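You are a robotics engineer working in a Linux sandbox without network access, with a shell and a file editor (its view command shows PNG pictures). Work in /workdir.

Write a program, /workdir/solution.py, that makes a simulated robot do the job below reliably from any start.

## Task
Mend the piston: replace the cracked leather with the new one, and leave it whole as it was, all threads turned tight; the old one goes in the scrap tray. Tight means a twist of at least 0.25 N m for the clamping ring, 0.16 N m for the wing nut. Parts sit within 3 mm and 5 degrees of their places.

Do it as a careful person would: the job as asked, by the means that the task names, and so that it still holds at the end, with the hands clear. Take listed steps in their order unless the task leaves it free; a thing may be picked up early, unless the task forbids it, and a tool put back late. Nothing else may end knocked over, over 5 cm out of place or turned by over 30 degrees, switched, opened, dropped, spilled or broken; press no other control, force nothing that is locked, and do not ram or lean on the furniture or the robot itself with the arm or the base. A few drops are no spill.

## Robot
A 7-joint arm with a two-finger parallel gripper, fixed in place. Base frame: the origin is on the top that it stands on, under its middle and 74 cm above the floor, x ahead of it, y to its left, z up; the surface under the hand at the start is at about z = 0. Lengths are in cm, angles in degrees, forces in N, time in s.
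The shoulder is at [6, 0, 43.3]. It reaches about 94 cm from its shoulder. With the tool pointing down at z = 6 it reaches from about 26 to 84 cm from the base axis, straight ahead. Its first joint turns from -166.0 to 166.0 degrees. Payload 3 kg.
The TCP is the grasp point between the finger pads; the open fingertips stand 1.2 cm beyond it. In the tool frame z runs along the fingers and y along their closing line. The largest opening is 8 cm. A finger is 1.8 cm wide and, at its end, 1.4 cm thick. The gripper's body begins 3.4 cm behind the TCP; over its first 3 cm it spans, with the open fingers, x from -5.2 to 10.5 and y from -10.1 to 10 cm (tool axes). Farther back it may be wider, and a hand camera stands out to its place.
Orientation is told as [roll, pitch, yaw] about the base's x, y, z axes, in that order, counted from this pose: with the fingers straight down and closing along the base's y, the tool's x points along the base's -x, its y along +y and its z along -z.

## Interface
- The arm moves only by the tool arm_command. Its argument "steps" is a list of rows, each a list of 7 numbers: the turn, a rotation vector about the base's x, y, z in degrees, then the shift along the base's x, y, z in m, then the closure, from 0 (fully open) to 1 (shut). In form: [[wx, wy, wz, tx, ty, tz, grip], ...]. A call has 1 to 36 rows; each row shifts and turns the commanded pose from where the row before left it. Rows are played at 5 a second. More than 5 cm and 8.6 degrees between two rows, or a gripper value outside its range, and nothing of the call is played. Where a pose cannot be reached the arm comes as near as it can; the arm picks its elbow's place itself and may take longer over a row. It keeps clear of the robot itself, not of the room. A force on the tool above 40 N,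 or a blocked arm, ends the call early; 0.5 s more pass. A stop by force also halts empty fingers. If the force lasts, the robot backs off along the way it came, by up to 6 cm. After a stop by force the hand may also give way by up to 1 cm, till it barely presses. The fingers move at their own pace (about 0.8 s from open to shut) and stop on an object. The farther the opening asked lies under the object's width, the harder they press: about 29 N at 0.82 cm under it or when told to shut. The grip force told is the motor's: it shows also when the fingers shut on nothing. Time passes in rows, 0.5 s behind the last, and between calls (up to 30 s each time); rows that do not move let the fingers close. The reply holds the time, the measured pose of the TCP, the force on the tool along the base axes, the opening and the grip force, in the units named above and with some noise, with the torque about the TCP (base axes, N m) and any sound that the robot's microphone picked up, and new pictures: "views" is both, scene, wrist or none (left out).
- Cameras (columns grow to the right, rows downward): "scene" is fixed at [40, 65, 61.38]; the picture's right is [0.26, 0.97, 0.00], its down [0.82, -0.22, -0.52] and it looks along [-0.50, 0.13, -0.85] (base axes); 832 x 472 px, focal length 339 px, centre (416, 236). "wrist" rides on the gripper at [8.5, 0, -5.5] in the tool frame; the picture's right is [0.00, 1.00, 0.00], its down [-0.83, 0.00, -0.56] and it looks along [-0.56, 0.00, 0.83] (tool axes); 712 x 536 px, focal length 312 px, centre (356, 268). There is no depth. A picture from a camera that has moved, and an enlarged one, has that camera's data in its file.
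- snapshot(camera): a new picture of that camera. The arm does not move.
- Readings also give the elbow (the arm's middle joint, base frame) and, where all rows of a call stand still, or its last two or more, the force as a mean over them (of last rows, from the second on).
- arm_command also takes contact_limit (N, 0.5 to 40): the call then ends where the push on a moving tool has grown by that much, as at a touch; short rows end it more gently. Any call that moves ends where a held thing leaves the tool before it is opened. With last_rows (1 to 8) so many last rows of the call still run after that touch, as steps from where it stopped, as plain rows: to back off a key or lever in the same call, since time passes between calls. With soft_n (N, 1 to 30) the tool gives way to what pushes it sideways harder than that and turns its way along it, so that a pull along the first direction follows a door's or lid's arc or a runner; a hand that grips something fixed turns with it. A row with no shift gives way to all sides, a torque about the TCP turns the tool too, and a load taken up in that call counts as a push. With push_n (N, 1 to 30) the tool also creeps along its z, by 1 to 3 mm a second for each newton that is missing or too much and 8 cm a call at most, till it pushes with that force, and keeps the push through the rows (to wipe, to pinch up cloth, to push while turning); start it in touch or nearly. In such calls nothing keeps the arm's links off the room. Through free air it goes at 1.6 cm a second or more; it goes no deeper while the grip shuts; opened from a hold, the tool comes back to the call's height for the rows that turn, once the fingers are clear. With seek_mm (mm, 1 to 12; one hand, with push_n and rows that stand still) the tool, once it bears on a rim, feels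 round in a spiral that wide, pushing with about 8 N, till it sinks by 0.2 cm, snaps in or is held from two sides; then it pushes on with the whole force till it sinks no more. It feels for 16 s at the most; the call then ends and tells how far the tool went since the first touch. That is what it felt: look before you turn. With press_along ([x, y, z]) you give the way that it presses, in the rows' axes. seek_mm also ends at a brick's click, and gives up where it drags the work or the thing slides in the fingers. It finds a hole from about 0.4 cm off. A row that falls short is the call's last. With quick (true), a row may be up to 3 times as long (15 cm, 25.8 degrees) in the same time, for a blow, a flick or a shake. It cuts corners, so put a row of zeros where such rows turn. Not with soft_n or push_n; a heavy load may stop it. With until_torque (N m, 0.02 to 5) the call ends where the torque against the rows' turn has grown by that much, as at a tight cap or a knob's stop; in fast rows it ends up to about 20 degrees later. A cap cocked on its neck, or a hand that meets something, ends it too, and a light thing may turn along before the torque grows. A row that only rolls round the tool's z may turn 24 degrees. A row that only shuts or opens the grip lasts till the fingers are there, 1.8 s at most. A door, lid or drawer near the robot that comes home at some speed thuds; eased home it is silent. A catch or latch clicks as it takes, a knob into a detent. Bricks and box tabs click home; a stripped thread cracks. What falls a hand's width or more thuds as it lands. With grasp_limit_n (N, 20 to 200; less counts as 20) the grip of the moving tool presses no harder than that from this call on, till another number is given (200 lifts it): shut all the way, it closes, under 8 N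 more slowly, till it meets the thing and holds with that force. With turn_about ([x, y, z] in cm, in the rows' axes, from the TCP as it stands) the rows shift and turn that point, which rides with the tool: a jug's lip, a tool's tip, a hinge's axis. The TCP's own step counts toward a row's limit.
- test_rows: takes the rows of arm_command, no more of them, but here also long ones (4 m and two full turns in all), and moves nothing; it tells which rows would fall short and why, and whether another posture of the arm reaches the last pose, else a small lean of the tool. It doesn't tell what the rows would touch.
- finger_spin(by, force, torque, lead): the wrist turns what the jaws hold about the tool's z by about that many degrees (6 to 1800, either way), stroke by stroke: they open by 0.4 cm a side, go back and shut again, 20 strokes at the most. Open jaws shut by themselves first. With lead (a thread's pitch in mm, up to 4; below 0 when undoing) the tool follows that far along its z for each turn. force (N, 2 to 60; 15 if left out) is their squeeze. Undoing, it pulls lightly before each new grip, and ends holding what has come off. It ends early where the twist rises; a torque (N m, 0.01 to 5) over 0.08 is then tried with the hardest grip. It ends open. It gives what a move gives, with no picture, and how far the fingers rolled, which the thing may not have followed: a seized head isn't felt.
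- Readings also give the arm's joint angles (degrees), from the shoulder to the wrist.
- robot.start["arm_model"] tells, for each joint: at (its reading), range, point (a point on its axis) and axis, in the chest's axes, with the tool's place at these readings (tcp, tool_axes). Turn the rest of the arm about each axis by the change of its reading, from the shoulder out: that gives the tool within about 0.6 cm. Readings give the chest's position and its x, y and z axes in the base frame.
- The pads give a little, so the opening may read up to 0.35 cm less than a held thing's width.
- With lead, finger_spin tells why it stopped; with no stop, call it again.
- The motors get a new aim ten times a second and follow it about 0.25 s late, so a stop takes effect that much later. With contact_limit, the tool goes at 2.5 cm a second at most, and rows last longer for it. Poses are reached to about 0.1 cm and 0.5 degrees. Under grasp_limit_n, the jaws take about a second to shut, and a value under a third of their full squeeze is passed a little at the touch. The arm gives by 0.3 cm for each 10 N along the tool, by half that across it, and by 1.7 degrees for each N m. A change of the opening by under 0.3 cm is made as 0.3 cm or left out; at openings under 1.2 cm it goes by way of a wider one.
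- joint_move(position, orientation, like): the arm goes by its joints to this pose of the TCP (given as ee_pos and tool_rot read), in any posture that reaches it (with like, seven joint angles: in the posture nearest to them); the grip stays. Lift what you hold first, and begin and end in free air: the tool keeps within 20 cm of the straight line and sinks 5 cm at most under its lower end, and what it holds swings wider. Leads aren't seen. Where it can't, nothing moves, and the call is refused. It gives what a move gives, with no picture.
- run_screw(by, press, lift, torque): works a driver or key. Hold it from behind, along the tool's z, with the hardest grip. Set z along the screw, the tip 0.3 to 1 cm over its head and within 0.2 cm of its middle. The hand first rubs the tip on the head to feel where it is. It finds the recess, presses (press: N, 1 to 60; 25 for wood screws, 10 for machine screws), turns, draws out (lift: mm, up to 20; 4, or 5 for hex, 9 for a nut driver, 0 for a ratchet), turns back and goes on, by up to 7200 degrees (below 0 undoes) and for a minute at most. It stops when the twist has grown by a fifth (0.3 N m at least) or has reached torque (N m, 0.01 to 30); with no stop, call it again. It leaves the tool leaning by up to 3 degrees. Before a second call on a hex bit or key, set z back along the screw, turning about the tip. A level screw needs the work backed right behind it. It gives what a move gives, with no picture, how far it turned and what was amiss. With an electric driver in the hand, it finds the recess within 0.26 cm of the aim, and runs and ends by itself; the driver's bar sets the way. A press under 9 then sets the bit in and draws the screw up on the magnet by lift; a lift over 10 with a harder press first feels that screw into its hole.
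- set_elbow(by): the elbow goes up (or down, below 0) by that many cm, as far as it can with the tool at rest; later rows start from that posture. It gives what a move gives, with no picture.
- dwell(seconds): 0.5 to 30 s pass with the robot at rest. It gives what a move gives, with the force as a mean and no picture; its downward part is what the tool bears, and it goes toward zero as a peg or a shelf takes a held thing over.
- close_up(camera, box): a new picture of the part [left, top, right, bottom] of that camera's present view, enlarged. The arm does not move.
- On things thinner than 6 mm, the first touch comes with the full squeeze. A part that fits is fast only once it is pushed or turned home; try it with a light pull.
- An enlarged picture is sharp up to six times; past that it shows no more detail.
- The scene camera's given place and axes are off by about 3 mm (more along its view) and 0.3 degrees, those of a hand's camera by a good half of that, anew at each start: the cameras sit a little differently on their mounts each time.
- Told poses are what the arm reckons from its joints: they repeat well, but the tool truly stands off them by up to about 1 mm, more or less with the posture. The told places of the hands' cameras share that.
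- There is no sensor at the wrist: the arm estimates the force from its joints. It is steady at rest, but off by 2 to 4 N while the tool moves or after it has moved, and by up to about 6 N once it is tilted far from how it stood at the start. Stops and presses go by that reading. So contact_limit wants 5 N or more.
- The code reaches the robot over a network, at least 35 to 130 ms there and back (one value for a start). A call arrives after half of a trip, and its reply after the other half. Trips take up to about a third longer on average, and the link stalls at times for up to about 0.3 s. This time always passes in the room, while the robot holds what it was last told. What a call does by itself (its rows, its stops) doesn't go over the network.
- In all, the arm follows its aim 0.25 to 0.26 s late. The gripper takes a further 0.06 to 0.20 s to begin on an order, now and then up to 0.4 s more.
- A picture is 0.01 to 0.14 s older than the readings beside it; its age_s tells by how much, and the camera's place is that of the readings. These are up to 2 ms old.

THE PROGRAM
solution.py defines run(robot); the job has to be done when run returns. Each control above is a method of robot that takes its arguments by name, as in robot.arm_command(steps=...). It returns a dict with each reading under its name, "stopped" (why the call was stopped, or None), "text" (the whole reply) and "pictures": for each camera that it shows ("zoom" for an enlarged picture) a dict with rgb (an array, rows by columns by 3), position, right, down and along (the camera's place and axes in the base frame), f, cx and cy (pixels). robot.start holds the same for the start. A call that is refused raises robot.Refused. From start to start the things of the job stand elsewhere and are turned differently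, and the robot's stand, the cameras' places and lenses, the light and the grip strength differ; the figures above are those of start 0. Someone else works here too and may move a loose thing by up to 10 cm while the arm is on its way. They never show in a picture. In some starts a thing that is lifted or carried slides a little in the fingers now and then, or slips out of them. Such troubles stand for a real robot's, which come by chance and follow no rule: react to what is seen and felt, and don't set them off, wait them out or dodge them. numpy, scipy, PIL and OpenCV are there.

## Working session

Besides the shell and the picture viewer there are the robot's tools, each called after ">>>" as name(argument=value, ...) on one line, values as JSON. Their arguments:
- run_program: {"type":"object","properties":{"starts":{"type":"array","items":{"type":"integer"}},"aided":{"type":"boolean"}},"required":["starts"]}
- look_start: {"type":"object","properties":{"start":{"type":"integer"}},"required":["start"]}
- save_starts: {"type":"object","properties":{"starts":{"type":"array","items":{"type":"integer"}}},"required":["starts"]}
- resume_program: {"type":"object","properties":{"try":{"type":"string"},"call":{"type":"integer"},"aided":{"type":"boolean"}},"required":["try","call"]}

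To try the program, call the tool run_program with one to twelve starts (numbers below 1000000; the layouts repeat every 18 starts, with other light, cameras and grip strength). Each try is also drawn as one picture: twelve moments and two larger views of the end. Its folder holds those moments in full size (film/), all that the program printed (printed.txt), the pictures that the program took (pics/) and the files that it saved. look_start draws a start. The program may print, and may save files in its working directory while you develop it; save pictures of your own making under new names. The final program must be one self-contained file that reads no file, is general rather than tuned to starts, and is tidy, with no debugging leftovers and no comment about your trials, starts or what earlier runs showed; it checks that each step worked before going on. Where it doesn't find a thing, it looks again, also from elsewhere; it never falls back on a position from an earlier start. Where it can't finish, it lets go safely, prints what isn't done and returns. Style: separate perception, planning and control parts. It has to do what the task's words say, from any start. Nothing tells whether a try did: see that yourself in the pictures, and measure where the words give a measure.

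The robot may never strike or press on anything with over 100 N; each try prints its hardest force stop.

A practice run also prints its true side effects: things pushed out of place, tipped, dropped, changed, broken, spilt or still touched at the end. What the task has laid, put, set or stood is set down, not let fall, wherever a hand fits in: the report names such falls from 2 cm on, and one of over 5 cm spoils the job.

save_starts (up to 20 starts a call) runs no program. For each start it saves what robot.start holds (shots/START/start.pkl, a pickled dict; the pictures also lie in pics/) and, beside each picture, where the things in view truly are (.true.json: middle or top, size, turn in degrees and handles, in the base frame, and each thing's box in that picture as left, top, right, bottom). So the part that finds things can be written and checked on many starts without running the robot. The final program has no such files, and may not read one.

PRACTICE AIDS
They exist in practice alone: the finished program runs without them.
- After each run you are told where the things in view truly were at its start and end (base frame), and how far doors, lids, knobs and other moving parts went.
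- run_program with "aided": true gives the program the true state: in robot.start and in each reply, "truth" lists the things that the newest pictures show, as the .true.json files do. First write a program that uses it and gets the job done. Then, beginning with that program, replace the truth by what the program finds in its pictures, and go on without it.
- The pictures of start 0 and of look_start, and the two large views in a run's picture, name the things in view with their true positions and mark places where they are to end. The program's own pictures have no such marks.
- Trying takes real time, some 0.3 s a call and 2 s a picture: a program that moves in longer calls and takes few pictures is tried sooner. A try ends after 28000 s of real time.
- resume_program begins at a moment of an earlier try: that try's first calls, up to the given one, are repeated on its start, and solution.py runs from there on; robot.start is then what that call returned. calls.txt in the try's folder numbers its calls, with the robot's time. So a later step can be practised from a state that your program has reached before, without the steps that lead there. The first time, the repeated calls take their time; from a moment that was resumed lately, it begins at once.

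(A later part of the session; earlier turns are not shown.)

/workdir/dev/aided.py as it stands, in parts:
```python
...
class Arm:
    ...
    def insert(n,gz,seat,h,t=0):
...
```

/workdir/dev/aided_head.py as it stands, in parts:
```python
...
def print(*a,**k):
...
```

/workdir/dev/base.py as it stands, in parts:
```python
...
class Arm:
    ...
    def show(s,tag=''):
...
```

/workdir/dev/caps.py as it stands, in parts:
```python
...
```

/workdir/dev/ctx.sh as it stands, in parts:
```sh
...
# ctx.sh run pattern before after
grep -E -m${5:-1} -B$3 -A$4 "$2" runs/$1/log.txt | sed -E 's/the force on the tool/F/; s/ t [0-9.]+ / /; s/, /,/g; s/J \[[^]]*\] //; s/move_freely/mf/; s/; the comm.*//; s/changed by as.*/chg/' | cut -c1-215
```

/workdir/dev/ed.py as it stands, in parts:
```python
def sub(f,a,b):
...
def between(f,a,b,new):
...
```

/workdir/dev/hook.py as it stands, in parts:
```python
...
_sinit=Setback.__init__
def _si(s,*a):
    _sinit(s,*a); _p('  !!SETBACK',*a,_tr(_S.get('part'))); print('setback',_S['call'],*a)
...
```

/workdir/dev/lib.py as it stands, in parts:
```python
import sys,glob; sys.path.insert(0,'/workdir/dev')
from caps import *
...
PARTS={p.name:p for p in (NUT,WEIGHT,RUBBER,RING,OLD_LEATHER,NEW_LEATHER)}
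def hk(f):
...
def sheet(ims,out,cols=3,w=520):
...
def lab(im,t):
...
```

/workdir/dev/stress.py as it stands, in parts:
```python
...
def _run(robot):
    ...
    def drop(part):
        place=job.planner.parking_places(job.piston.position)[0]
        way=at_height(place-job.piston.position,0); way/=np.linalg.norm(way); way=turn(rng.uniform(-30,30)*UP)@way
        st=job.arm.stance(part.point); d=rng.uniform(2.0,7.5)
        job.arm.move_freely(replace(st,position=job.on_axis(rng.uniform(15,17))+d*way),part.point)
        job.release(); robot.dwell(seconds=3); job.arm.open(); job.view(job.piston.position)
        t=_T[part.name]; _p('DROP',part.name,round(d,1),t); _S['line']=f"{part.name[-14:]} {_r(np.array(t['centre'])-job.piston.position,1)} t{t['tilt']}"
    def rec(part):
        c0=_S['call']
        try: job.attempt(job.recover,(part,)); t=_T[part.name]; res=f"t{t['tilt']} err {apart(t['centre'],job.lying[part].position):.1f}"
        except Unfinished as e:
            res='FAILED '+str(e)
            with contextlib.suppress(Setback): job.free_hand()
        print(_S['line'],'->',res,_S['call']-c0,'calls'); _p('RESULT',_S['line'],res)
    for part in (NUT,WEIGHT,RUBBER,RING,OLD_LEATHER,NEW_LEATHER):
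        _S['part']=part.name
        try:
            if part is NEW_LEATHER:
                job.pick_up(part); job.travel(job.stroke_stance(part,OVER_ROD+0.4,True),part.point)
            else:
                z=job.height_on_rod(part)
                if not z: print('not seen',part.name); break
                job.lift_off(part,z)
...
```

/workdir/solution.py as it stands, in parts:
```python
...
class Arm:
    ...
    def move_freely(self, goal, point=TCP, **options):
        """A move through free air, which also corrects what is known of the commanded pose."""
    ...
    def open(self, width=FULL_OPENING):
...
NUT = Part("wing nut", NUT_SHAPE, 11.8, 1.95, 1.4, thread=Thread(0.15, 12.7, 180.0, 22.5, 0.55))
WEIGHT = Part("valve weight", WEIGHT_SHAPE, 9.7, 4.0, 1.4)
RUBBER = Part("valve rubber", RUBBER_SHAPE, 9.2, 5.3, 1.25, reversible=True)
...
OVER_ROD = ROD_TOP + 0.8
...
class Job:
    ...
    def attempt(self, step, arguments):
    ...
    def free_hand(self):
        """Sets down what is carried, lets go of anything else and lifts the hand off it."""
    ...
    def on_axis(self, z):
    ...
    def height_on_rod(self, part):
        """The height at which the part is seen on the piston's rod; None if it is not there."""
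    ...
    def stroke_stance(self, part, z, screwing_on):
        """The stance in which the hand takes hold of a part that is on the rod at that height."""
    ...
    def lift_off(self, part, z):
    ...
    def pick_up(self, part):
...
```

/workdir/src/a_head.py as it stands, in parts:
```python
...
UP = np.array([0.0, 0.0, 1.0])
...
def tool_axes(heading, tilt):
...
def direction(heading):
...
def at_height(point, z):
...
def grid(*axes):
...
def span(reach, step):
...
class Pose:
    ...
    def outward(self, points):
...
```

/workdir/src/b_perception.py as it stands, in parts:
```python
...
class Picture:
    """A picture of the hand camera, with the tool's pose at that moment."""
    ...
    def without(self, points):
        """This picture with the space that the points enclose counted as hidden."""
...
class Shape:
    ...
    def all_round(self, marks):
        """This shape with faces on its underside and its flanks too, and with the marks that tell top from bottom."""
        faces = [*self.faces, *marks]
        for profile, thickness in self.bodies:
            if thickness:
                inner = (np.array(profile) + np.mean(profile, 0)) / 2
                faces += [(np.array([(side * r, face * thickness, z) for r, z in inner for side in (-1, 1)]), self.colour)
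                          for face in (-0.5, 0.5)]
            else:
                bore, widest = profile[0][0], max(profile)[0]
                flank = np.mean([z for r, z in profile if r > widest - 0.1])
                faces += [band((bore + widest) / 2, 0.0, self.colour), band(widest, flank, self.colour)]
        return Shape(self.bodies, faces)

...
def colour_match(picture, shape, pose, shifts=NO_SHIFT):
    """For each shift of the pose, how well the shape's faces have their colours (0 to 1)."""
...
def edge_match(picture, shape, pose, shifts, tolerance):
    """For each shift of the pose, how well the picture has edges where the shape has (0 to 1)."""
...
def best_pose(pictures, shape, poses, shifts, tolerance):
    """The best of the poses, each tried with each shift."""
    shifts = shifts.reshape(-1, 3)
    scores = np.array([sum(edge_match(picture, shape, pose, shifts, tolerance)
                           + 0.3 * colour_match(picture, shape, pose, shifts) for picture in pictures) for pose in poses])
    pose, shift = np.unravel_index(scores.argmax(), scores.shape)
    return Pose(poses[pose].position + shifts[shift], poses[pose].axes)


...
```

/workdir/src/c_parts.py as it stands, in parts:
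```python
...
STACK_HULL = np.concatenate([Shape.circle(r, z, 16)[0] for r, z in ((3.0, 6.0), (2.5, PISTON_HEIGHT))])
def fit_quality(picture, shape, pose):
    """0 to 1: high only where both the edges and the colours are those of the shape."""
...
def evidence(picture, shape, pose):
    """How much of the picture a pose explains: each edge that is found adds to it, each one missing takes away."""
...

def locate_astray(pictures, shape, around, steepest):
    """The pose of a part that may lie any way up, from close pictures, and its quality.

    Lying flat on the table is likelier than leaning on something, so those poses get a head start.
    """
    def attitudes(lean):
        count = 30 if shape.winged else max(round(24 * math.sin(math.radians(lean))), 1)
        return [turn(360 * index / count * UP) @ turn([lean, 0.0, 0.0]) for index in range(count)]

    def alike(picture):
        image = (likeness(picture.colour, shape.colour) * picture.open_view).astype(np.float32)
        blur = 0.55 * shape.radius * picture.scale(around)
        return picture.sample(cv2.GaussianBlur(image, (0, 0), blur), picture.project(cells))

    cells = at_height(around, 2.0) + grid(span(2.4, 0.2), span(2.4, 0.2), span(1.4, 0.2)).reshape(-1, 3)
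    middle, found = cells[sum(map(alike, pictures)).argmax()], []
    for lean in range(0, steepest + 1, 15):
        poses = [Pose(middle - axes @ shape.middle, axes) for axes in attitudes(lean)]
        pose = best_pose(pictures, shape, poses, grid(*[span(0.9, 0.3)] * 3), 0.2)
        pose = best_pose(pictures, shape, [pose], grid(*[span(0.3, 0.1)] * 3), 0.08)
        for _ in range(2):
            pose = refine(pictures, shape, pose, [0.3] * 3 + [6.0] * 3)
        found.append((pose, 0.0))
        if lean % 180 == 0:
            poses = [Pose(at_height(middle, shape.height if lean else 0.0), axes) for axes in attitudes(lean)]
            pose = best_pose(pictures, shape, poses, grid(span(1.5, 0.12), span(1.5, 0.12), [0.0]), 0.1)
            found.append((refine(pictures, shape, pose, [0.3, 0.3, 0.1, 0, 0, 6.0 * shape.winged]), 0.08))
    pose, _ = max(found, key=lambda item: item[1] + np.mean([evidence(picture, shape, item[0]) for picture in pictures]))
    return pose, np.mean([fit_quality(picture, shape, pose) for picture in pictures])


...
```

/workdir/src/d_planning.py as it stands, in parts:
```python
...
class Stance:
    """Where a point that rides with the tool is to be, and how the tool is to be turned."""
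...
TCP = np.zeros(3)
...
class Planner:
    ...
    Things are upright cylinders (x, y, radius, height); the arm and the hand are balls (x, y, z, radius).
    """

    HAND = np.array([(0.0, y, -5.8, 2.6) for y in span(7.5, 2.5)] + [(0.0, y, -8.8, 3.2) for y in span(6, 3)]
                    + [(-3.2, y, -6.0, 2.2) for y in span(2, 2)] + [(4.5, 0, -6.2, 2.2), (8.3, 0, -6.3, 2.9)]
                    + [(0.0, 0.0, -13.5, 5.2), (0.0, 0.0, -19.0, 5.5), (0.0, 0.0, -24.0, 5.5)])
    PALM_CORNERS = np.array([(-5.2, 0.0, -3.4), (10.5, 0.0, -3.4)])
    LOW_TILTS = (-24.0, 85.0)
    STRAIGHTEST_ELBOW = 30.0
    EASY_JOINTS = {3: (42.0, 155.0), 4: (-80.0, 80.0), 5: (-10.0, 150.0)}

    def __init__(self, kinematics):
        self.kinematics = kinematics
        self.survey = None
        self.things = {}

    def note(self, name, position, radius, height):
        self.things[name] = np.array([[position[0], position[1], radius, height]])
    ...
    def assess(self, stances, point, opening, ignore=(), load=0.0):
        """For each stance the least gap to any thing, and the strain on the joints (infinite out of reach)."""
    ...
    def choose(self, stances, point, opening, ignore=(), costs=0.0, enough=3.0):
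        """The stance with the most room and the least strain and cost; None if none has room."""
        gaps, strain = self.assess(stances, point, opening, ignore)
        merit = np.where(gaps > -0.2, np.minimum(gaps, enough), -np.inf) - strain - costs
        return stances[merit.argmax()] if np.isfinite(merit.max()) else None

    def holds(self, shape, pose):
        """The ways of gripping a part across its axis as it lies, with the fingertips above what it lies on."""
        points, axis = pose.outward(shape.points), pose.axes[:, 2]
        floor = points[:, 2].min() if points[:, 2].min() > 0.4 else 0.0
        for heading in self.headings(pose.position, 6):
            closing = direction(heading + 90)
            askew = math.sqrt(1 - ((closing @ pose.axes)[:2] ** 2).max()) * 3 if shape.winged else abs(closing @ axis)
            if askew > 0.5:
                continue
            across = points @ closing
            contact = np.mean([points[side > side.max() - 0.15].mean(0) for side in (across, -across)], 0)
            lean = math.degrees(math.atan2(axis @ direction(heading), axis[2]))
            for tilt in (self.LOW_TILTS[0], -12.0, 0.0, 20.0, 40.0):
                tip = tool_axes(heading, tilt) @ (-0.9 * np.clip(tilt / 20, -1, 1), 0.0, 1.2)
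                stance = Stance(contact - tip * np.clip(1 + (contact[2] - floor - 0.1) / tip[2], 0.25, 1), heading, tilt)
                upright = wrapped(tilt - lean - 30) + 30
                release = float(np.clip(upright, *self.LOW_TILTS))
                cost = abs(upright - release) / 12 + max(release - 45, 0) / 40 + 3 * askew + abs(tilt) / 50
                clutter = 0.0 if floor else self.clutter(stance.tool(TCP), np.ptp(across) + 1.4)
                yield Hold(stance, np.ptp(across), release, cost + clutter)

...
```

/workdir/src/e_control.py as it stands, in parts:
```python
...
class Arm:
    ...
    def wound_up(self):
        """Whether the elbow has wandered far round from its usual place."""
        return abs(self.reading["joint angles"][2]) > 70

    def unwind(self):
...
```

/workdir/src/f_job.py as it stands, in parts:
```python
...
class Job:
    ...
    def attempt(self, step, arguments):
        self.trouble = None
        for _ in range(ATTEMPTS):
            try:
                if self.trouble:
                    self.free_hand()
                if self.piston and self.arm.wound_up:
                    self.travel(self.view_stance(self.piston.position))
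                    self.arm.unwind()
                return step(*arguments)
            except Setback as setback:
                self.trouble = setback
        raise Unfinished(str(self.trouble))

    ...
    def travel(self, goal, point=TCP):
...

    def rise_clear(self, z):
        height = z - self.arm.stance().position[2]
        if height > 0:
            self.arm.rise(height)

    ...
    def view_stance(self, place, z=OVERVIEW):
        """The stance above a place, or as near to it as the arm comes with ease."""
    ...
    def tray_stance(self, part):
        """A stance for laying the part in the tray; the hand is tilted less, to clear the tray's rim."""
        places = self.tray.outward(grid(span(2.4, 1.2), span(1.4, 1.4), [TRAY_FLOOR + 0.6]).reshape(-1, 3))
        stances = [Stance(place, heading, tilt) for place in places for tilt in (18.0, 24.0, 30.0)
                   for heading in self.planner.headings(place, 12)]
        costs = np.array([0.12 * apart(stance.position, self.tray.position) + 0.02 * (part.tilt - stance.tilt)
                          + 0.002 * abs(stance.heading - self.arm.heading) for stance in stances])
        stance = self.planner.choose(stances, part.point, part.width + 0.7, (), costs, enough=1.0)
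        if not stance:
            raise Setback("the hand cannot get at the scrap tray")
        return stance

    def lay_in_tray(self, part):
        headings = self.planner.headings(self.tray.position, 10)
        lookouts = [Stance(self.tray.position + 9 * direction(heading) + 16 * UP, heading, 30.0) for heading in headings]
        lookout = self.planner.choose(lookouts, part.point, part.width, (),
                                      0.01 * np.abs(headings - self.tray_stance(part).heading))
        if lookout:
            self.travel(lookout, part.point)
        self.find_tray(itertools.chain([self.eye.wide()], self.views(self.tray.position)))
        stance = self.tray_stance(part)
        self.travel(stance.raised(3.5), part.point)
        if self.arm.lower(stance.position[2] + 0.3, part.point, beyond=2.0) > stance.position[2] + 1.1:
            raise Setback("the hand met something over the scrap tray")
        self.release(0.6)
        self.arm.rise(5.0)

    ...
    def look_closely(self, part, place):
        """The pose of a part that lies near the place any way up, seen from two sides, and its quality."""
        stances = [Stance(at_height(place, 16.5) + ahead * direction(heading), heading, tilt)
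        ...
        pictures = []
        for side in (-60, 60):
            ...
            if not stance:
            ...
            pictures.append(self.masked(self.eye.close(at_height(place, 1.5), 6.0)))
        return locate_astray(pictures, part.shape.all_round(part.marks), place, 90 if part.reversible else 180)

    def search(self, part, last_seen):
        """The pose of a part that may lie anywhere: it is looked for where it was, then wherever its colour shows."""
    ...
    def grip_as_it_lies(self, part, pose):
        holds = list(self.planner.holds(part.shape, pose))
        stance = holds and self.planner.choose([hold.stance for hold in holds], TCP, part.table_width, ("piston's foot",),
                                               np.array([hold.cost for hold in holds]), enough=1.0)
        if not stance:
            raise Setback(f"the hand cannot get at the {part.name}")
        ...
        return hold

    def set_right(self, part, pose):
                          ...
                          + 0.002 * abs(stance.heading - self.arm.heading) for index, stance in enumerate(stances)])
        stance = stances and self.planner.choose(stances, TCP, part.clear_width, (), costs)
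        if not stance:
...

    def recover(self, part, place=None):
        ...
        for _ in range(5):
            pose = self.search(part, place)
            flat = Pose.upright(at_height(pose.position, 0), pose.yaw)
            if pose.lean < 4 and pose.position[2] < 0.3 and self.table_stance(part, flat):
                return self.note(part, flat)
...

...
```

```bash
cd /workdir; python3 - <<'E'
import sys; sys.path.insert(0,'/workdir/dev')
from ed import *
sub('b','''                inner = (np.array(profile) + np.mean(profile, 0)) / 2
                faces += [(np.array([(side * r, face * thickness, z) for r, z in inner for side in (-1, 1)]), self.colour)
                          for face in (-0.5, 0.5)]
''','''                inner = (np.array(profile) + np.mean(profile, 0)) / 2
                faces += [(np.array([(side * r, y, z) for r, z in inner for side in (-1, 1)]), self.colour)
                          for y in (-thickness / 2, thickness / 2)]
''')
sub('b','''    scores = np.array([sum(edge_match(picture, shape, pose, shifts, tolerance)
                           + 0.3 * colour_match(picture, shape, pose, shifts) for picture in pictures) for pose in poses])
''','''    scores = np.array([sum(edge_match(picture, shape, pose, shifts, tolerance)
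                           + 0.3 * colour_match(picture, shape, pose, shifts) for picture in pictures)
                       for pose in poses])
''')
sub('c','def locate_astray(pictures, shape, around, steepest):','def locate_astray(pictures, upright_shape, marks, around, steepest):')
sub('c','''    cells = at_height(around, 2.0) + grid(span(2.4, 0.2)''','''    def mean(measure, model, pose):
        return np.mean([measure(picture, model, pose) for picture in pictures])

    shape = upright_shape.all_round(marks)
    cells = at_height(around, 2.0) + grid(span(2.4, 0.2)''')
sub('c','''    pose, _ = max(found, key=lambda item: item[1] + np.mean([evidence(picture, shape, item[0]) for picture in pictures]))
    return pose, np.mean([fit_quality(picture, shape, pose) for picture in pictures])
''','''    pose, _ = max(found, key=lambda item: mean(evidence, shape, item[0]) + item[1])
    return pose, max(mean(fit_quality, model, pose) for model in (shape, upright_shape))
''')
sub('f','locate_astray(pictures, part.shape.all_round(part.marks), place,','locate_astray(pictures, part.shape, part.marks, place,')
between('d','''            for tilt in (self.LOW_TILTS[0], -12.0, 0.0, 20.0, 40.0):''','''                upright = wrapped''','''            for tilt, aside in self.HOLDS:
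                tip = tool_axes(heading, tilt) @ (-0.9 * np.clip(tilt / 20, -1, 1), 0.0, 1.2)
                depth = np.clip(1 + (contact[2] - floor - 0.1) / tip[2], 0.25, 1)
                stance = Stance(contact - depth * tip + aside * direction(heading), heading, tilt)
''')
sub('d','''                cost = abs(upright - release) / 12 + max(release - 45, 0) / 40 + 3 * askew + abs(tilt) / 50
''','''                cost = abs(upright - release) / 12 + max(release - 45, 0) / 40
                cost += 3 * askew + abs(tilt) / 50 + 2 * abs(aside)
''')
sub('d','''    STRAIGHTEST_ELBOW = 30.0
''','''    HOLDS = ((-24, -0.7), (-24, 0), (-12, 0), (0, 0), (20, 0), (40, 0), (40, 0.7))    # tilt, and how far off centre
    STRAIGHTEST_ELBOW = 30.0
''')
sub('f','''                if self.piston and self.arm.wound_up:
                    self.travel(self.view_stance(self.piston.position))
                    self.arm.unwind()
''','''                self.ease_elbow()
''')
sub('f','''    def rise_clear(self, z):''','''    def ease_elbow(self):
        if self.piston and self.arm.wound_up:
            self.travel(self.view_stance(self.piston.position))
            self.arm.unwind()

    def rise_clear(self, z):''')
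sub('f','''            pose = self.search(part, place)
''','''            pose = self.search(part, place)
            self.ease_elbow()
''')
sub('e','[2]) > 70','[2]) > 50')
sub('f','''        lookouts = [Stance(self.tray.position + 9 * direction(heading) + 16 * UP, heading, 30.0) for heading in headings]
''','''        above = self.tray.position + 16 * UP
        lookouts = [Stance(above + 9 * direction(heading), heading, 30.0) for heading in headings]
''')
sub('f','''        stance = holds and self.planner.choose([hold.stance for hold in holds], TCP, part.table_width, ("piston's foot",),
                                               np.array([hold.cost for hold in holds]), enough=1.0)
''','''        stances, costs = [hold.stance for hold in holds], np.array([hold.cost for hold in holds])
        stance = self.planner.choose(stances, TCP, part.table_width, ("piston's foot",), costs, enough=1.0)
''')
sub('f','stance = stances and self.planner.choose(','stance = self.planner.choose(')
sub('d','''        gaps, strain = self.assess(stances, point, opening, ignore)
        merit = np.where(''','''        if not stances:
            return None
        gaps, strain = self.assess(stances, point, opening, ignore)
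        merit = np.where(''')
E
awk 'length>120{print FILENAME": "FNR": "length}' src/*.py
cat > dev/astray3.py <<'E'
import sys; sys.path.insert(0,'/workdir/dev')
from lib import *
def pics(d):
    ps=[d['p']]+[Picture(dict(m['pic'],rgb=cv2.imdecode(m['pic']['rgb'],1)),Pose(*m['tool']),m['opening'],d['mount'],d['wood']) for m in d['more']]
    out=[]
    for p in ps:
        for n,x in d['lying'].items(): p=p.without(Pose(*x).outward(PARTS[n].shape.points))
        out.append(p.without(d['piston']+STACK_HULL))
    return out
if __name__=='__main__':
  for f in [f for g in sys.argv[1:] for f in sorted(glob.glob(g))]:
    d=hk(f); part=PARTS[d['name']]; ps=pics(d); pose=d['pose']; t=d['truth'][part.name]
    q=[np.mean([fit_quality(p,m,pose) for p in ps]) for m in (part.shape.all_round(part.marks),part.shape)]
    print(f[5:],'err %.1f'%np.linalg.norm(pose.outward(UP*part.shape.height/2)-t['centre']),'lean %.0f/%s'%(pose.lean,t['tilt']),np.round(q,2))
E
python3 dev/astray3.py 'runs/031*/cap_*astray*' | sed 's/_locate_astray//; s/.pkl//' | sort -t_ -k4
```

```text
031_start1/cap_531_cracked err 0.0 lean 0/0 [0.77 0.8 ]
031_start1/cap_509_cracked err 0.1 lean 180/180 [0.69 0.  ]
031_start2/cap_502_cracked err 0.2 lean 0/0 [0.7  0.79]
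031_start0/cap_447_cracked err 0.2 lean 0/0 [0.75 0.79]
031_start2/cap_480_cracked err 0.2 lean 163/164 [0.71 0.  ]
031_start0/cap_425_cracked err 0.2 lean 180/180 [0.69 0.  ]
031_start3/cap_583_cracked err 38.0 lean 76/0 [0.44 0.2 ]
031_start3/cap_625_cracked err 38.1 lean 90/0 [0.43 0.23]
031_start3/cap_559_cracked err 38.2 lean 76/0 [0.42 0.18]
031_start3/cap_538_cracked err 38.3 lean 74/0 [0.44 0.19]
031_start3/cap_604_cracked err 38.3 lean 75/0 [0.43 0.19]
031_start3/cap_649_cracked err 38.3 lean 75/0 [0.43 0.42]
031_start1/cap_570_new err 0.0 lean 180/180 [0.71 0.  ]
031_start3/cap_690_new err 0.1 lean 0/0 [0.78 0.78]
031_start1/cap_593_new err 0.1 lean 0/0 [0.8 0.8]
031_start2/cap_566_new err 0.2 lean 0/0 [0.77 0.78]
031_start0/cap_488_new err 0.2 lean 0/0 [0.78 0.79]
031_start2/cap_542_new err 0.2 lean 180/180 [0.72 0.  ]
031_start1/cap_156_nut err 0.0 lean 0/0 [0.48 0.79]
031_start1/cap_119_nut err 0.1 lean 0/0 [0.45 0.78]
031_start2/cap_119_nut err 0.1 lean 0/0 [0.46 0.8 ]
031_start2/cap_154_nut err 0.1 lean 0/0 [0.46 0.8 ]
031_start2/cap_173_nut err 0.1 lean 0/0 [0.46 0.8 ]
031_start3/cap_176_nut err 0.1 lean 0/0 [0.48 0.77]
031_start3/cap_121_nut err 0.1 lean 0/0 [0.48 0.8 ]
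031_start1/cap_175_nut err 0.1 lean 0/0 [0.49 0.78]
031_start3/cap_157_nut err 0.1 lean 0/0 [0.49 0.78]
031_start0/cap_121_nut err 0.2 lean 0/0 [0.47 0.8 ]
031_start2/cap_126_nut err 11.5 lean 86/0 [0.26 0.  ]
031_start2/cap_179_nut err 13.8 lean 48/0 [0.31 0.27]
031_start3/cap_190_nut err 14.1 lean 180/0 [0.3 0. ]
031_start1/cap_183_nut err 16.3 lean 103/0 [0.34 0.  ]
031_start0/cap_128_nut err 17.9 lean 88/0 [0.29 0.15]
031_start1/cap_190_nut err 19.0 lean 0/0 [0.21 0.32]
031_start3/cap_183_nut err 20.7 lean 104/0 [0.32 0.  ]
031_start2/cap_187_nut err 20.9 lean 61/0 [0.3  0.23]
031_start0/cap_135_nut err 21.6 lean 180/0 [0.28 0.  ]
031_start2/cap_133_nut err 5.7 lean 47/0 [0.32 0.29]
031_start3/cap_135_nut err 6.6 lean 180/0 [0.31 0.  ]
031_start1/cap_127_nut err 7.8 lean 60/0 [0.32 0.27]
031_start1/cap_134_nut err 8.2 lean 104/0 [0.27 0.  ]
031_start3/cap_128_nut err 9.8 lean 47/0 [0.3  0.26]
031_start1/cap_426_ring err 0.0 lean 180/180 [0.81 0.  ]
031_start3/cap_499_ring err 0.1 lean 0/0 [0.75 0.84]
031_start1/cap_470_ring err 0.1 lean 0/0 [0.75 0.86]
031_start2/cap_441_ring err 0.1 lean 0/0 [0.76 0.85]
031_start2/cap_419_ring err 0.1 lean 88/88 [0.8  0.43]
031_start1/cap_448_ring err 0.1 lean 89/90 [0.79 0.  ]
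031_start0/cap_386_ring err 0.2 lean 0/0 [0.72 0.83]
031_start2/cap_397_ring err 0.2 lean 180/180 [0.81 0.  ]
031_start0/cap_340_ring err 0.2 lean 180/180 [0.82 0.  ]
031_start0/cap_362_ring err 0.2 lean 90/90 [0.7  0.37]
031_start1/cap_317_rubber err 0.1 lean 0/0 [0.86 0.88]
031_start1/cap_293_rubber err 0.1 lean 16/16 [0.86 0.88]
031_start3/cap_382_rubber err 0.2 lean 0/0 [0.86 0.88]
031_start0/cap_233_rubber err 0.2 lean 0/180 [0.83 0.87]
031_start2/cap_284_rubber err 0.2 lean 0/180 [0.84 0.88]
031_start1/cap_253_weight err 0.0 lean 0/0 [0.71 0.74]
031_start1/cap_231_weight err 0.1 lean 0/0 [0.71 0.74]
031_start3/cap_319_weight err 0.1 lean 15/18 [0.68 0.73]
031_start3/cap_229_weight err 0.1 lean 17/18 [0.68 0.74]
031_start3/cap_274_weight err 0.1 lean 18/18 [0.68 0.75]
031_start3/cap_298_weight err 0.1 lean 19/18 [0.68 0.75]
031_start3/cap_250_weight err 0.1 lean 19/18 [0.69 0.75]
031_start3/cap_343_weight err 0.1 lean 19/18 [0.69 0.75]
031_start0/cap_195_weight err 0.2 lean 0/0 [0.66 0.75]
031_start2/cap_246_weight err 0.2 lean 0/0 [0.67 0.76]
031_start2/cap_225_weight err 0.2 lean 0/0 [0.68 0.76]
031_start0/cap_173_weight err 0.3 lean 90/90 [0.69 0.34]
```

```bash
cd /workdir; cat runs/031*/printed.txt | cut -c1-150; grep -h "DROP" runs/030*/log.txt | sed -E "s/\{'name.*'centre': (\[[^]]*\]).*'tilt': ([0-9]+).*/\1 t\2/" | awk '{k=$2" "$3; a[k]=a[k]" "$NF} END{for(k in a) print k, a[k]}'; grep "DROP cracked" runs/031_start3/log.txt | cut -c1-150; grep "  piston" runs/031_start3/log.txt
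```

```text
wing nut [17.5, -7.9, 1.2] t0 -> t0 err 0.2 35 calls
valve weight [8.7, -8.2, 2.0] t90 -> t0 err 0.2 41 calls
valve rubber [19.6, 1.8, 0.3] t180 -> t180 err 0.2 19 calls
clamping ring [8.4, -1.3, 1.4] t180 -> t0 err 0.2 65 calls
racked leather [16.8, -20.0, 0.9] t180 -> t0 err 0.2 41 calls
new leather [3.4, -7.6, 0.9] t0 -> t0 err 0.2 21 calls
wing nut [-1.3, -6.8, 1.2] t0 -> t0 err 0.0 90 calls
valve weight [-1.0, -7.4, 0.8] t0 -> t0 err 0.0 43 calls
valve rubber [6.5, 4.2, 1.0] t16 -> t0 err 0.1 44 calls
clamping ring [-4.9, -11.9, 1.4] t180 -> t0 err 0.1 63 calls
racked leather [2.5, -7.4, 0.9] t180 -> t0 err 0.0 41 calls
new leather [1.3, -13.6, 0.9] t180 -> t0 err 0.1 42 calls
wing nut [4.5, -5.8, 1.2] t0 -> t0 err 0.1 89 calls
valve weight [-2.6, -6.9, 0.8] t0 -> t0 err 0.1 40 calls
valve rubber [8.4, -0.4, 0.3] t180 -> t180 err 0.2 19 calls
clamping ring [0.3, -8.4, 1.4] t180 -> t0 err 0.1 63 calls
racked leather [-2.7, -16.2, 1.6] t164 -> t0 err 0.1 41 calls
new leather [-1.6, -8.4, 0.9] t180 -> t0 err 0.1 43 calls
wing nut [2.9, -5.6, 1.3] t0 -> t0 err 0.1 90 calls
valve weight [0.6, -5.4, 1.4] t18 -> FAILED the hand cannot get at the valve weight 134 calls
valve rubber [-2.7, -8.8, 0.4] t0 -> t0 err 0.1 19 calls
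clamping ring [5.2, -19.2, 1.5] t0 -> t0 err 0.1 19 calls
racked leather [-37.6, -12.9, 1.0] t0 -> FAILED the cracked leather is not to be seen 131 calls
new leather [-14.5, -11.0, 1.0] t0 -> t0 err 0.1 19 calls
valve rubber  t136 t90 t172 t10 t90 t153 t35 t168 t168 t180 t162
wing nut  t0 t0 t0 t0 t122 t122 t0 t0 t122 t90 t0
new leather  t90 t0 t180 t33 t0 t90 t21 t180 t0 t0 t0
clamping ring  t157 t0 t25 t164 t88 t180 t180 t173 t180 t0 t90
valve weight  t0 t0 t180 t0 t180 t19 t0 t0 t0 t180 t180
cracked leather  t15 t0 t180 t9 t0 t169 t0 t0 t164 t180 t0
DROP cracked leather 3.1 {'name': 'cracked leather', 'centre': [9.3, 10.1, 0.9], 'size': [5.8, 5.7, 1.7], 'yaw': 49.0, 'tilt': 0, 'foot_top_z': [0.0, 
  piston [46.92, 22.95, -0.08] -0.1 mount [-0.07, 0.02, 0.58, 0.24, -0.01, -0.22] lean 10.338036777848927
```

```bash
cd /workdir; python3 - <<'E'
s=open('dev/stress.py').read()
s=s.replace('''        job.arm.move_freely(replace(st,position=job.on_axis(rng.uniform(15,17))+d*way),part.point)
''','''        if part is NUT: st=replace(st,tilt=rng.uniform(35,60),heading=job.lean_heading); d+=3
        else: d=rng.uniform(2.6,4.5)
        job.arm.move_freely(replace(st,position=job.on_axis(rng.uniform(16,18))+d*way),part.point)
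''')
i=s.index('    for part in (NUT,WEIGHT'); j=s.index('def _si(')
s=s[:i]+'''    for part in (NUT,NUT,NUT,WEIGHT,WEIGHT,RUBBER,RUBBER):
        _S['part']=part.name
        try:
            z=None if part in job.lying else job.height_on_rod(part)
            if z: job.lift_off(part,z)
            else:
                job.pick_up(part); job.travel(job.stroke_stance(part,OVER_ROD+0.4,True),part.point)
            drop(part)
        except Setback:
            job.free_hand(); _S['line']=part.name+' slipped'
        if job.height_on_rod(part): print(_S['line'],'on rod'); job.attempt(job.take_off,(part,)); continue
        rec(part)
        if part not in job.lying: break
'''+s[j:]
open('dev/stress2.py','w').write(s)
E
cat src/[a-z]_*.py dev/hook.py dev/stress2.py > solution.py; python3 -c "import solution"
```

```text
(no output)
```

>>> run_program(starts=[4,5,6,7,8,9], aided=true)

```text
start 4: the program ran to its end; ended at 646 s after 330 calls; force stops 0; side effects: none; picture: runs/032_start4/film.png
truly, at the start (base frame, cm): new leather middle [60.6, 22.4, 0.9], turned 67.0 degrees; valve rubber middle [52.0, 8.0, 9.4], turned 0.0 degrees; valve weight middle [52.0, 8.0, 10.4], turned 0.0 degrees; clamping ring middle [52.0, 8.0, 7.8], turned 0.0 degrees; wing nut middle [52.0, 8.0, 13.0], turned 0.0 degrees; cracked leather middle [52.0, 8.0, 6.9], turned 0.0 degrees; pist scrap top [78.5, 9.1, 0.4], turned 95.0 degrees; parts rest middle [25.0, 5.0, 1.1], turned 0.0 degrees
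truly, at the end (base frame, cm): new leather middle [60.6, 22.4, 0.9], turned 67.0 degrees; valve rubber middle [52.0, 8.0, 9.4], turned 0.0 degrees; valve weight middle [52.0, 8.0, 10.4], turned 0.0 degrees; clamping ring middle [52.0, 8.0, 7.8], turned 0.0 degrees; wing nut middle [41.7, -6.9, 1.2], turned 29.0 degrees; cracked leather middle [52.0, 8.0, 6.9], turned 0.0 degrees; pist scrap top [78.5, 9.1, 0.4], turned 95.0 degrees; parts rest middle [25.0, 5.0, 1.1], turned 0.0 degrees; scrap tray middle [78.5, 9.1, 1.3], turned 95.0 degrees; leaflet middle [14.9, 30.6, 13.3], turned -5.0 degrees
wing nut [-10.2, -14.8, 1.3] t180 -> FAILED the wing nut is not to be seen 227 calls

start 5: the program ran to its end; ended at 1139 s after 560 calls; force stops 0; side effects: none; picture: runs/032_start5/film.png
truly, at the start (base frame, cm): new leather middle [66.3, 19.7, 0.9], turned -71.0 degrees; valve rubber middle [52.0, 23.0, 9.4], turned 0.0 degrees; valve weight middle [52.0, 23.0, 10.4], turned 0.0 degrees; clamping ring middle [52.0, 23.0, 7.8], turned 0.0 degrees; wing nut middle [52.0, 23.0, 13.0], turned 0.0 degrees; cracked leather middle [52.0, 23.0, 6.9], turned 0.0 degrees; pist scrap top [86.0, 20.5, 0.4], turned 1.0 degrees; leaflet middle [37.6, 45.7, 13.3], turned -8.0 degrees; parts rest middle [25.0, 20.0, 1.1], turned 0.0 degrees
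truly, at the end (base frame, cm): new leather middle [66.3, 19.7, 0.9], turned -71.0 degrees; valve rubber middle [52.0, 23.0, 9.4], turned 0.0 degrees; valve weight middle [52.0, 23.0, 10.4], turned 0.0 degrees; clamping ring middle [52.0, 23.0, 7.8], turned 0.0 degrees; wing nut middle [44.7, 16.2, 1.2], turned 2.0 degrees; cracked leather middle [52.0, 23.0, 6.9], turned 0.0 degrees; pist scrap top [86.0, 20.5, 0.4], turned 1.0 degrees; parts rest middle [25.0, 20.0, 1.1], turned 0.0 degrees; leaflet middle [37.6, 45.7, 13.3], turned -8.0 degrees; scrap tray middle [86.0, 20.5, 1.3], turned 1.0 degrees
wing nut [-9.6, -7.1, 1.2] t180 -> t0 err 0.1 61 calls
wing nut [-11.0, -7.6, 1.2] t180 -> t0 err 0.1 121 calls
wing nut [-7.4, -6.8, 1.2] t180 -> FAILED the wing nut is not to be seen 223 calls

start 6: the program ran to its end; ended at 675 s after 326 calls; force stops 0; side effects: none; picture: runs/032_start6/film.png
truly, at the start (base frame, cm): new leather middle [57.4, 8.9, 0.9], turned 98.0 degrees; valve rubber middle [37.0, 23.0, 9.4], turned 0.0 degrees; valve weight middle [37.0, 23.0, 10.4], turned 0.0 degrees; clamping ring middle [37.0, 23.0, 7.8], turned 0.0 degrees; wing nut middle [37.0, 23.0, 13.0], turned 0.0 degrees; cracked leather middle [37.0, 23.0, 6.9], turned 0.0 degrees; pist scrap top [60.8, 24.2, 0.4], turned -33.0 degrees
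truly, at the end (base frame, cm): new leather middle [57.4, 8.9, 0.9], turned 98.0 degrees; valve rubber middle [37.0, 23.0, 9.4], turned 0.0 degrees; valve weight middle [37.0, 23.0, 10.4], turned 0.0 degrees; clamping ring middle [37.0, 23.0, 7.8], turned 0.0 degrees; wing nut middle [53.1, 20.5, 1.2], turned 163.0 degrees; cracked leather middle [37.0, 23.0, 6.9], turned 0.0 degrees; pist scrap top [60.8, 24.3, 0.4], turned -33.0 degrees; scrap tray middle [60.8, 24.3, 1.3], turned -33.0 degrees; parts rest middle [10.0, 20.0, 1.1], turned 0.0 degrees; pump barrel middle [67.0, 56.0, 11.0], turned 0.0 degrees; leaflet middle [5.8, 49.2, 13.3], turned 20.0 degrees
wing nut [16.1, -2.5, 1.2] t0 -> FAILED the wing nut is not to be seen 219 calls

start 7: the program ran to its end; ended at 1665 s after 866 calls; force stops 0; side effects: none; picture: runs/032_start7/film.png
truly, at the start (base frame, cm): new leather middle [61.9, 1.2, 0.9], turned -107.0 degrees; valve rubber middle [52.0, 13.0, 9.4], turned 0.0 degrees; valve weight middle [52.0, 13.0, 10.4], turned 0.0 degrees; clamping ring middle [52.0, 13.0, 7.8], turned 0.0 degrees; wing nut middle [52.0, 13.0, 13.0], turned 0.0 degrees; cracked leather middle [52.0, 13.0, 6.9], turned 0.0 degrees; pist scrap top [81.5, 22.2, 0.4], turned -18.0 degrees
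truly, at the end (base frame, cm): new leather middle [61.9, 1.2, 0.9], turned -107.0 degrees; valve weight middle [54.9, -9.3, 0.8], turned 177.0 degrees; clamping ring middle [52.0, 13.0, 7.8], turned 0.0 degrees; wing nut middle [47.2, -3.1, 1.2], turned 37.0 degrees; cracked leather middle [52.0, 13.0, 6.9], turned 0.0 degrees; pist scrap top [81.5, 22.2, 0.4], turned -18.0 degrees; pump barrel middle [82.0, 46.0, 11.0], turned 0.0 degrees; leaflet middle [33.2, 34.8, 13.3], turned -3.0 degrees; scrap tray middle [81.5, 22.2, 1.3], turned -18.0 degrees
wing nut [-4.4, -16.7, 1.0] t90 -> t0 err 0.1 42 calls
wing nut [-7.0, -8.5, 1.2] t180 -> t0 err 0.0 103 calls
wing nut [-4.5, -8.0, 1.2] t180 -> t0 err 0.0 213 calls
valve weight [14.0, -2.4, 0.8] t180 -> t0 err 0.1 42 calls
valve weight [6.9, -0.1, 1.0] t165 -> t0 err 0.1 64 calls
valve rubber [6.3, 8.5, 0.3] t180 -> t180 err 0.1 21 calls
valve rubber [51.9, -23.5, 2.7] t90 -> FAILED the valve rubber is not to be seen 126 calls

start 8: the program ran to its end; ended at 2173 s after 1017 calls; force stops 0; side effects: none; picture: runs/032_start8/film.png
truly, at the start (base frame, cm): new leather middle [62.9, 10.2, 0.9], turned 63.0 degrees; valve rubber middle [52.0, 8.0, 9.4], turned 0.0 degrees; valve weight middle [52.0, 8.0, 10.4], turned 0.0 degrees; clamping ring middle [52.0, 8.0, 7.8], turned 0.0 degrees; wing nut middle [52.0, 8.0, 13.0], turned 0.0 degrees; cracked leather middle [52.0, 8.0, 6.9], turned 0.0 degrees; pist scrap top [84.8, 13.7, 0.4], turned -48.0 degrees; parts rest middle [25.0, 5.0, 1.1], turned 0.0 degrees; leaflet middle [19.1, 28.7, 13.3], turned -6.0 degrees
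truly, at the end (base frame, cm): new leather middle [62.9, 10.2, 0.9], turned 63.0 degrees; valve rubber middle [52.0, 8.0, 9.4], turned 0.0 degrees; valve weight middle [52.6, 1.5, 0.8], turned -2.0 degrees; clamping ring middle [52.0, 8.0, 7.8], turned 0.0 degrees; wing nut middle [51.5, -9.1, 1.2], turned 149.0 degrees; cracked leather middle [52.0, 8.0, 6.9], turned 0.0 degrees; pist scrap top [84.8, 13.7, 0.4], turned -48.0 degrees; parts rest middle [25.0, 5.0, 1.1], turned 0.0 degrees; scrap tray middle [84.8, 13.7, 1.3], turned -48.0 degrees; leaflet middle [19.1, 28.7, 13.3], turned -6.0 degrees
wing nut [-16.5, -13.7, 1.2] t180 -> t0 err 0.1 494 calls
wing nut [-6.8, -10.4, 1.2] t0 -> t0 err 0.0 23 calls
wing nut [-12.4, -9.6, 1.2] t180 -> t0 err 0.1 143 calls
valve weight [0.6, -6.4, 0.8] t180 -> FAILED the hand met something on its way to the valve weight 178 calls

start 9: the program ran to its end; ended at 485 s after 252 calls; force stops 0; side effects: none; picture: runs/032_start9/film.png
truly, at the start (base frame, cm): new leather middle [44.7, 41.0, 0.9], turned -83.0 degrees; valve rubber middle [37.0, 23.0, 9.4], turned 0.0 degrees; valve weight middle [37.0, 23.0, 10.4], turned 0.0 degrees; clamping ring middle [37.0, 23.0, 7.8], turned 0.0 degrees; wing nut middle [37.0, 23.0, 13.0], turned 0.0 degrees; cracked leather middle [37.0, 23.0, 6.9], turned 0.0 degrees; pist scrap top [53.7, 22.0, 0.4], turned -156.0 degrees; scrap tray middle [53.7, 22.0, 1.3], turned -156.0 degrees
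truly, at the end (base frame, cm): new leather middle [44.7, 41.0, 0.9], turned -83.0 degrees; valve rubber middle [37.0, 23.0, 9.4], turned 0.0 degrees; valve weight middle [37.0, 23.0, 10.4], turned 0.0 degrees; clamping ring middle [37.0, 23.0, 7.8], turned 0.0 degrees; wing nut middle [31.1, 10.5, 1.2], turned -145.0 degrees; cracked leather middle [37.0, 23.0, 6.9], turned 0.0 degrees; pist scrap top [53.7, 22.0, 0.4], turned -156.0 degrees; scrap tray middle [53.7, 22.0, 1.3], turned -156.0 degrees; parts rest middle [10.0, 20.0, 1.1], turned 0.0 degrees; leaflet middle [4.0, 42.0, 13.3], turned 10.0 degrees
wing nut [-5.9, -12.4, 1.3] t180 -> FAILED the arm was held up: the pose is out of reach 140 calls
```

```bash
cd /workdir; for s in 4 5 6 9; do echo == $s; grep -E "SEE locate_astray|SETBACK|RESULT" runs/032_start$s/log.txt | sed -E 's/SEE locate_astray wing nut//; s/ [0-9.]+s$//' | cut -c1-150 | head -14; done
```

```text
== 4
   q 0.44 at [41.57, -6.86, 2.38] yaw -152 lean 180.0 err [-0.13, 0.04, -0.02] true tilt 180 yaw 29.0 pic 123
   q 0.34 at [56.75, 7.83, 1.09] yaw -47 lean 72.6 err [14.22, 13.94, 0.25] true tilt 180 yaw 29.0 pic 130
   q 0.32 at [46.89, 8.32, 2.03] yaw 37 lean 75.1 err [5.91, 14.31, 1.14] true tilt 180 yaw 29.0 pic 138
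  !!SETBACK the wing nut is not to be seen [41.7, -6.9, 1.2] yaw 29.0 tilt 180
   q 0.44 at [41.57, -6.87, 2.36] yaw -152 lean 180.0 err [-0.13, 0.03, -0.04] true tilt 180 yaw 29.0 pic 159
   q 0.43 at [47.96, 8.44, 0.47] yaw -24 lean 29.3 err [6.02, 14.8, 0.31] true tilt 180 yaw 29.0 pic 167
   q 0.28 at [57.39, 6.47, 0.8] yaw -86 lean 90.8 err [14.49, 13.28, -0.41] true tilt 180 yaw 29.0 pic 175
  !!SETBACK the wing nut is not to be seen [41.7, -6.9, 1.2] yaw 29.0 tilt 180
   q 0.44 at [41.55, -6.87, 2.37] yaw -152 lean 180.0 err [-0.15, 0.03, -0.03] true tilt 180 yaw 29.0 pic 197
   q 0.34 at [47.02, 7.75, 1.26] yaw 144 lean 104.9 err [5.98, 15.6, -0.25] true tilt 180 yaw 29.0 pic 205
   q 0.31 at [56.81, 7.8, 1.07] yaw -49 lean 75.8 err [14.24, 13.93, 0.17] true tilt 180 yaw 29.0 pic 213
  !!SETBACK the wing nut is not to be seen [41.7, -6.9, 1.2] yaw 29.0 tilt 180
   q 0.44 at [41.57, -6.91, 2.36] yaw 28 lean 180.0 err [-0.13, -0.01, -0.04] true tilt 180 yaw 29.0 pic 235
   q 0.31 at [47.0, 8.19, 2.42] yaw 37 lean 94.0 err [6.02, 14.14, 1.13] true tilt 180 yaw 29.0 pic 243
== 5
   q 0.46 at [42.58, 15.98, 2.4] yaw 179 lean 180.0 err [0.08, 0.08, 0.0] true tilt 180 yaw -1.0 pic 125
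   q 0.29 at [56.05, 23.03, 0.23] yaw 86 lean 59.6 err [14.58, 7.07, -0.37] true tilt 180 yaw -1.0 pic 133
   q 0.30 at [47.78, 22.92, 0.48] yaw -96 lean 43.6 err [4.46, 7.06, 0.15] true tilt 180 yaw -1.0 pic 140
   q 0.80 at [49.59, 5.61, -0.02] yaw -26 lean 0.0 err [0.09, 0.01, -0.02] true tilt 0 yaw -25.0 pic 162
RESULT wing nut [-9.6, -7.1, 1.2] t180 t0 err 0.1
   q 0.46 at [41.2, 15.45, 2.37] yaw -179 lean 180.0 err [0.1, 0.05, -0.03] true tilt 180 yaw -179.0 pic 211
   q 0.31 at [47.91, 23.0, 0.11] yaw -95 lean 43.5 err [5.98, 7.65, -0.22] true tilt 180 yaw -179.0 pic 217
   q 0.30 at [56.12, 23.03, 0.26] yaw 84 lean 59.3 err [16.05, 7.5, -0.33] true tilt 180 yaw -179.0 pic 225
   q 0.55 at [47.13, 7.79, 1.5] yaw -135 lean 123.0 err [0.12, 0.0, -0.06] true tilt 122 yaw -135.0 pic 253
   q 0.50 at [47.13, 7.79, 1.46] yaw -135 lean 122.8 err [0.13, 0.01, -0.09] true tilt 122 yaw -135.0 pic 272
   q 0.29 at [57.08, 23.13, 0.63] yaw -49 lean 100.0 err [9.89, 13.85, -0.48] true tilt 122 yaw -135.0 pic 279
   q 0.31 at [47.9, 22.98, 0.33] yaw -97 lean 46.2 err [0.74, 14.56, 0.27] true tilt 122 yaw -135.0 pic 286
   q 0.79 at [48.32, 6.01, -0.07] yaw 51 lean 0.0 err [0.12, 0.01, -0.07] true tilt 0 yaw -130.0 pic 308
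RESULT wing nut [-11.0, -7.6, 1.2] t180 t0 err 0.1
== 6
   q 0.40 at [54.21, 21.11, 2.36] yaw -169 lean 180.0 err [1.11, 0.61, -0.04] true tilt 0 yaw 163.0 pic 127
   q 0.43 at [33.12, 22.47, 0.49] yaw -144 lean 29.3 err [-20.27, 2.48, 0.33] true tilt 0 yaw 163.0 pic 134
   q 0.31 at [41.4, 23.26, 0.7] yaw 83 lean 45.0 err [-10.87, 2.62, 0.35] true tilt 0 yaw 163.0 pic 141
  !!SETBACK the wing nut is not to be seen [53.1, 20.5, 1.2] yaw 163.0 tilt 0
   q 0.43 at [53.89, 20.85, 2.41] yaw 11 lean 180.0 err [0.79, 0.35, 0.01] true tilt 0 yaw 163.0 pic 165
   q 0.30 at [32.56, 23.46, 2.29] yaw 25 lean 104.9 err [-20.05, 1.9, 0.78] true tilt 0 yaw 163.0 pic 172
   q 0.32 at [42.23, 22.97, 1.44] yaw -48 lean 89.2 err [-11.76, 1.67, 0.25] true tilt 0 yaw 163.0 pic 179
  !!SETBACK the wing nut is not to be seen [53.1, 20.5, 1.2] yaw 163.0 tilt 0
   q 0.37 at [55.06, 21.2, 2.42] yaw -12 lean 180.0 err [1.96, 0.7, 0.02] true tilt 0 yaw 163.0 pic 200
   q 0.32 at [32.85, 22.91, 0.25] yaw -95 lean 44.2 err [-21.08, 2.5, -0.09] true tilt 0 yaw 163.0 pic 207
   q 0.27 at [42.79, 21.12, 1.43] yaw -93 lean 76.2 err [-11.47, 0.71, 0.51] true tilt 0 yaw 163.0 pic 214
  !!SETBACK the wing nut is not to be seen [53.1, 20.5, 1.2] yaw 163.0 tilt 0
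   q 0.42 at [53.87, 20.85, 2.39] yaw 13 lean 180.0 err [0.77, 0.35, -0.01] true tilt 0 yaw 163.0 pic 238
   q 0.27 at [32.44, 23.58, 2.45] yaw 121 lean 180.0 err [-20.66, 3.08, 0.05] true tilt 0 yaw 163.0 pic 245
== 9
   q 0.44 at [31.11, 10.47, 2.33] yaw -145 lean 180.0 err [0.01, -0.03, -0.07] true tilt 180 yaw -145.0 pic 132
   q 0.32 at [32.8, 23.05, 0.37] yaw -87 lean 43.9 err [0.87, 12.5, 0.03] true tilt 180 yaw -145.0 pic 139
   q 0.24 at [42.79, 21.34, 1.26] yaw -94 lean 77.2 err [10.52, 10.92, 0.33] true tilt 180 yaw -145.0 pic 146
  !!SETBACK the wing nut is not to be seen [31.1, 10.5, 1.2] yaw -145.0 tilt 180
   q 0.45 at [31.08, 10.43, 2.42] yaw 35 lean 180.0 err [-0.02, -0.07, 0.02] true tilt 180 yaw -145.0 pic 170
   q 0.32 at [32.65, 22.6, 1.97] yaw 157 lean 104.9 err [2.0, 13.17, 0.47] true tilt 180 yaw -145.0 pic 177
   q 0.31 at [41.02, 22.99, 0.04] yaw 96 lean 57.7 err [10.93, 12.59, -0.52] true tilt 180 yaw -145.0 pic 184
  !!SETBACK the wing nut is not to be seen [31.1, 10.5, 1.2] yaw -145.0 tilt 180
   q 0.45 at [31.09, 10.45, 2.34] yaw 35 lean 180.0 err [-0.01, -0.05, -0.06] true tilt 180 yaw -145.0 pic 205
   q 0.33 at [32.1, 23.35, 1.85] yaw 36 lean 71.0 err [1.67, 11.94, 1.04] true tilt 180 yaw -145.0 pic 212
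   q 0.23 at [42.76, 21.51, 1.15] yaw -91 lean 77.2 err [10.49, 11.02, 0.22] true tilt 180 yaw -145.0 pic 219
  !!SETBACK the wing nut is not to be seen [31.1, 10.5, 1.2] yaw -145.0 tilt 180
   q 0.65 at [30.86, 10.45, 1.13] yaw 32 lean 8.6 err [-0.06, -0.1, 1.12] true tilt 180 yaw -145.0 pic 243
  !!SETBACK the arm was held up: the pose is out of reach [31.1, 10.5, 1.2] yaw -145.0 tilt 180
```

```bash
cd /workdir; cat > dev/nutshow.py <<'E'
import sys; sys.path.insert(0,'/workdir/dev')
from lib import *
ims=[]
for f in sys.argv[1:]:
    d=hk(glob.glob(f)[0]); ps=[(d['p'],d['p'].rgb)]
    for m in d['more']:
        rgb=cv2.imdecode(m['pic']['rgb'],1); ps.append((Picture(dict(m['pic'],rgb=rgb),Pose(*m['tool']),m['opening'],d['mount'],d['wood']),rgb))
    for p,rgb in ps:
        ims.append(lab(rgb.copy(),f[9:]+' %.2f'%d['q']))
sheet(ims,'pics/show.png',cols=4,w=400)
E
python3 dev/nutshow.py 'runs/032_start4/cap_123*' 'runs/032_start4/cap_167*' 'runs/032_start6/cap_127*' 'runs/032_start6/cap_200*' 'runs/032_start9/cap_243*' 'runs/032_start5/cap_272*'
```

```text
(no output)
```

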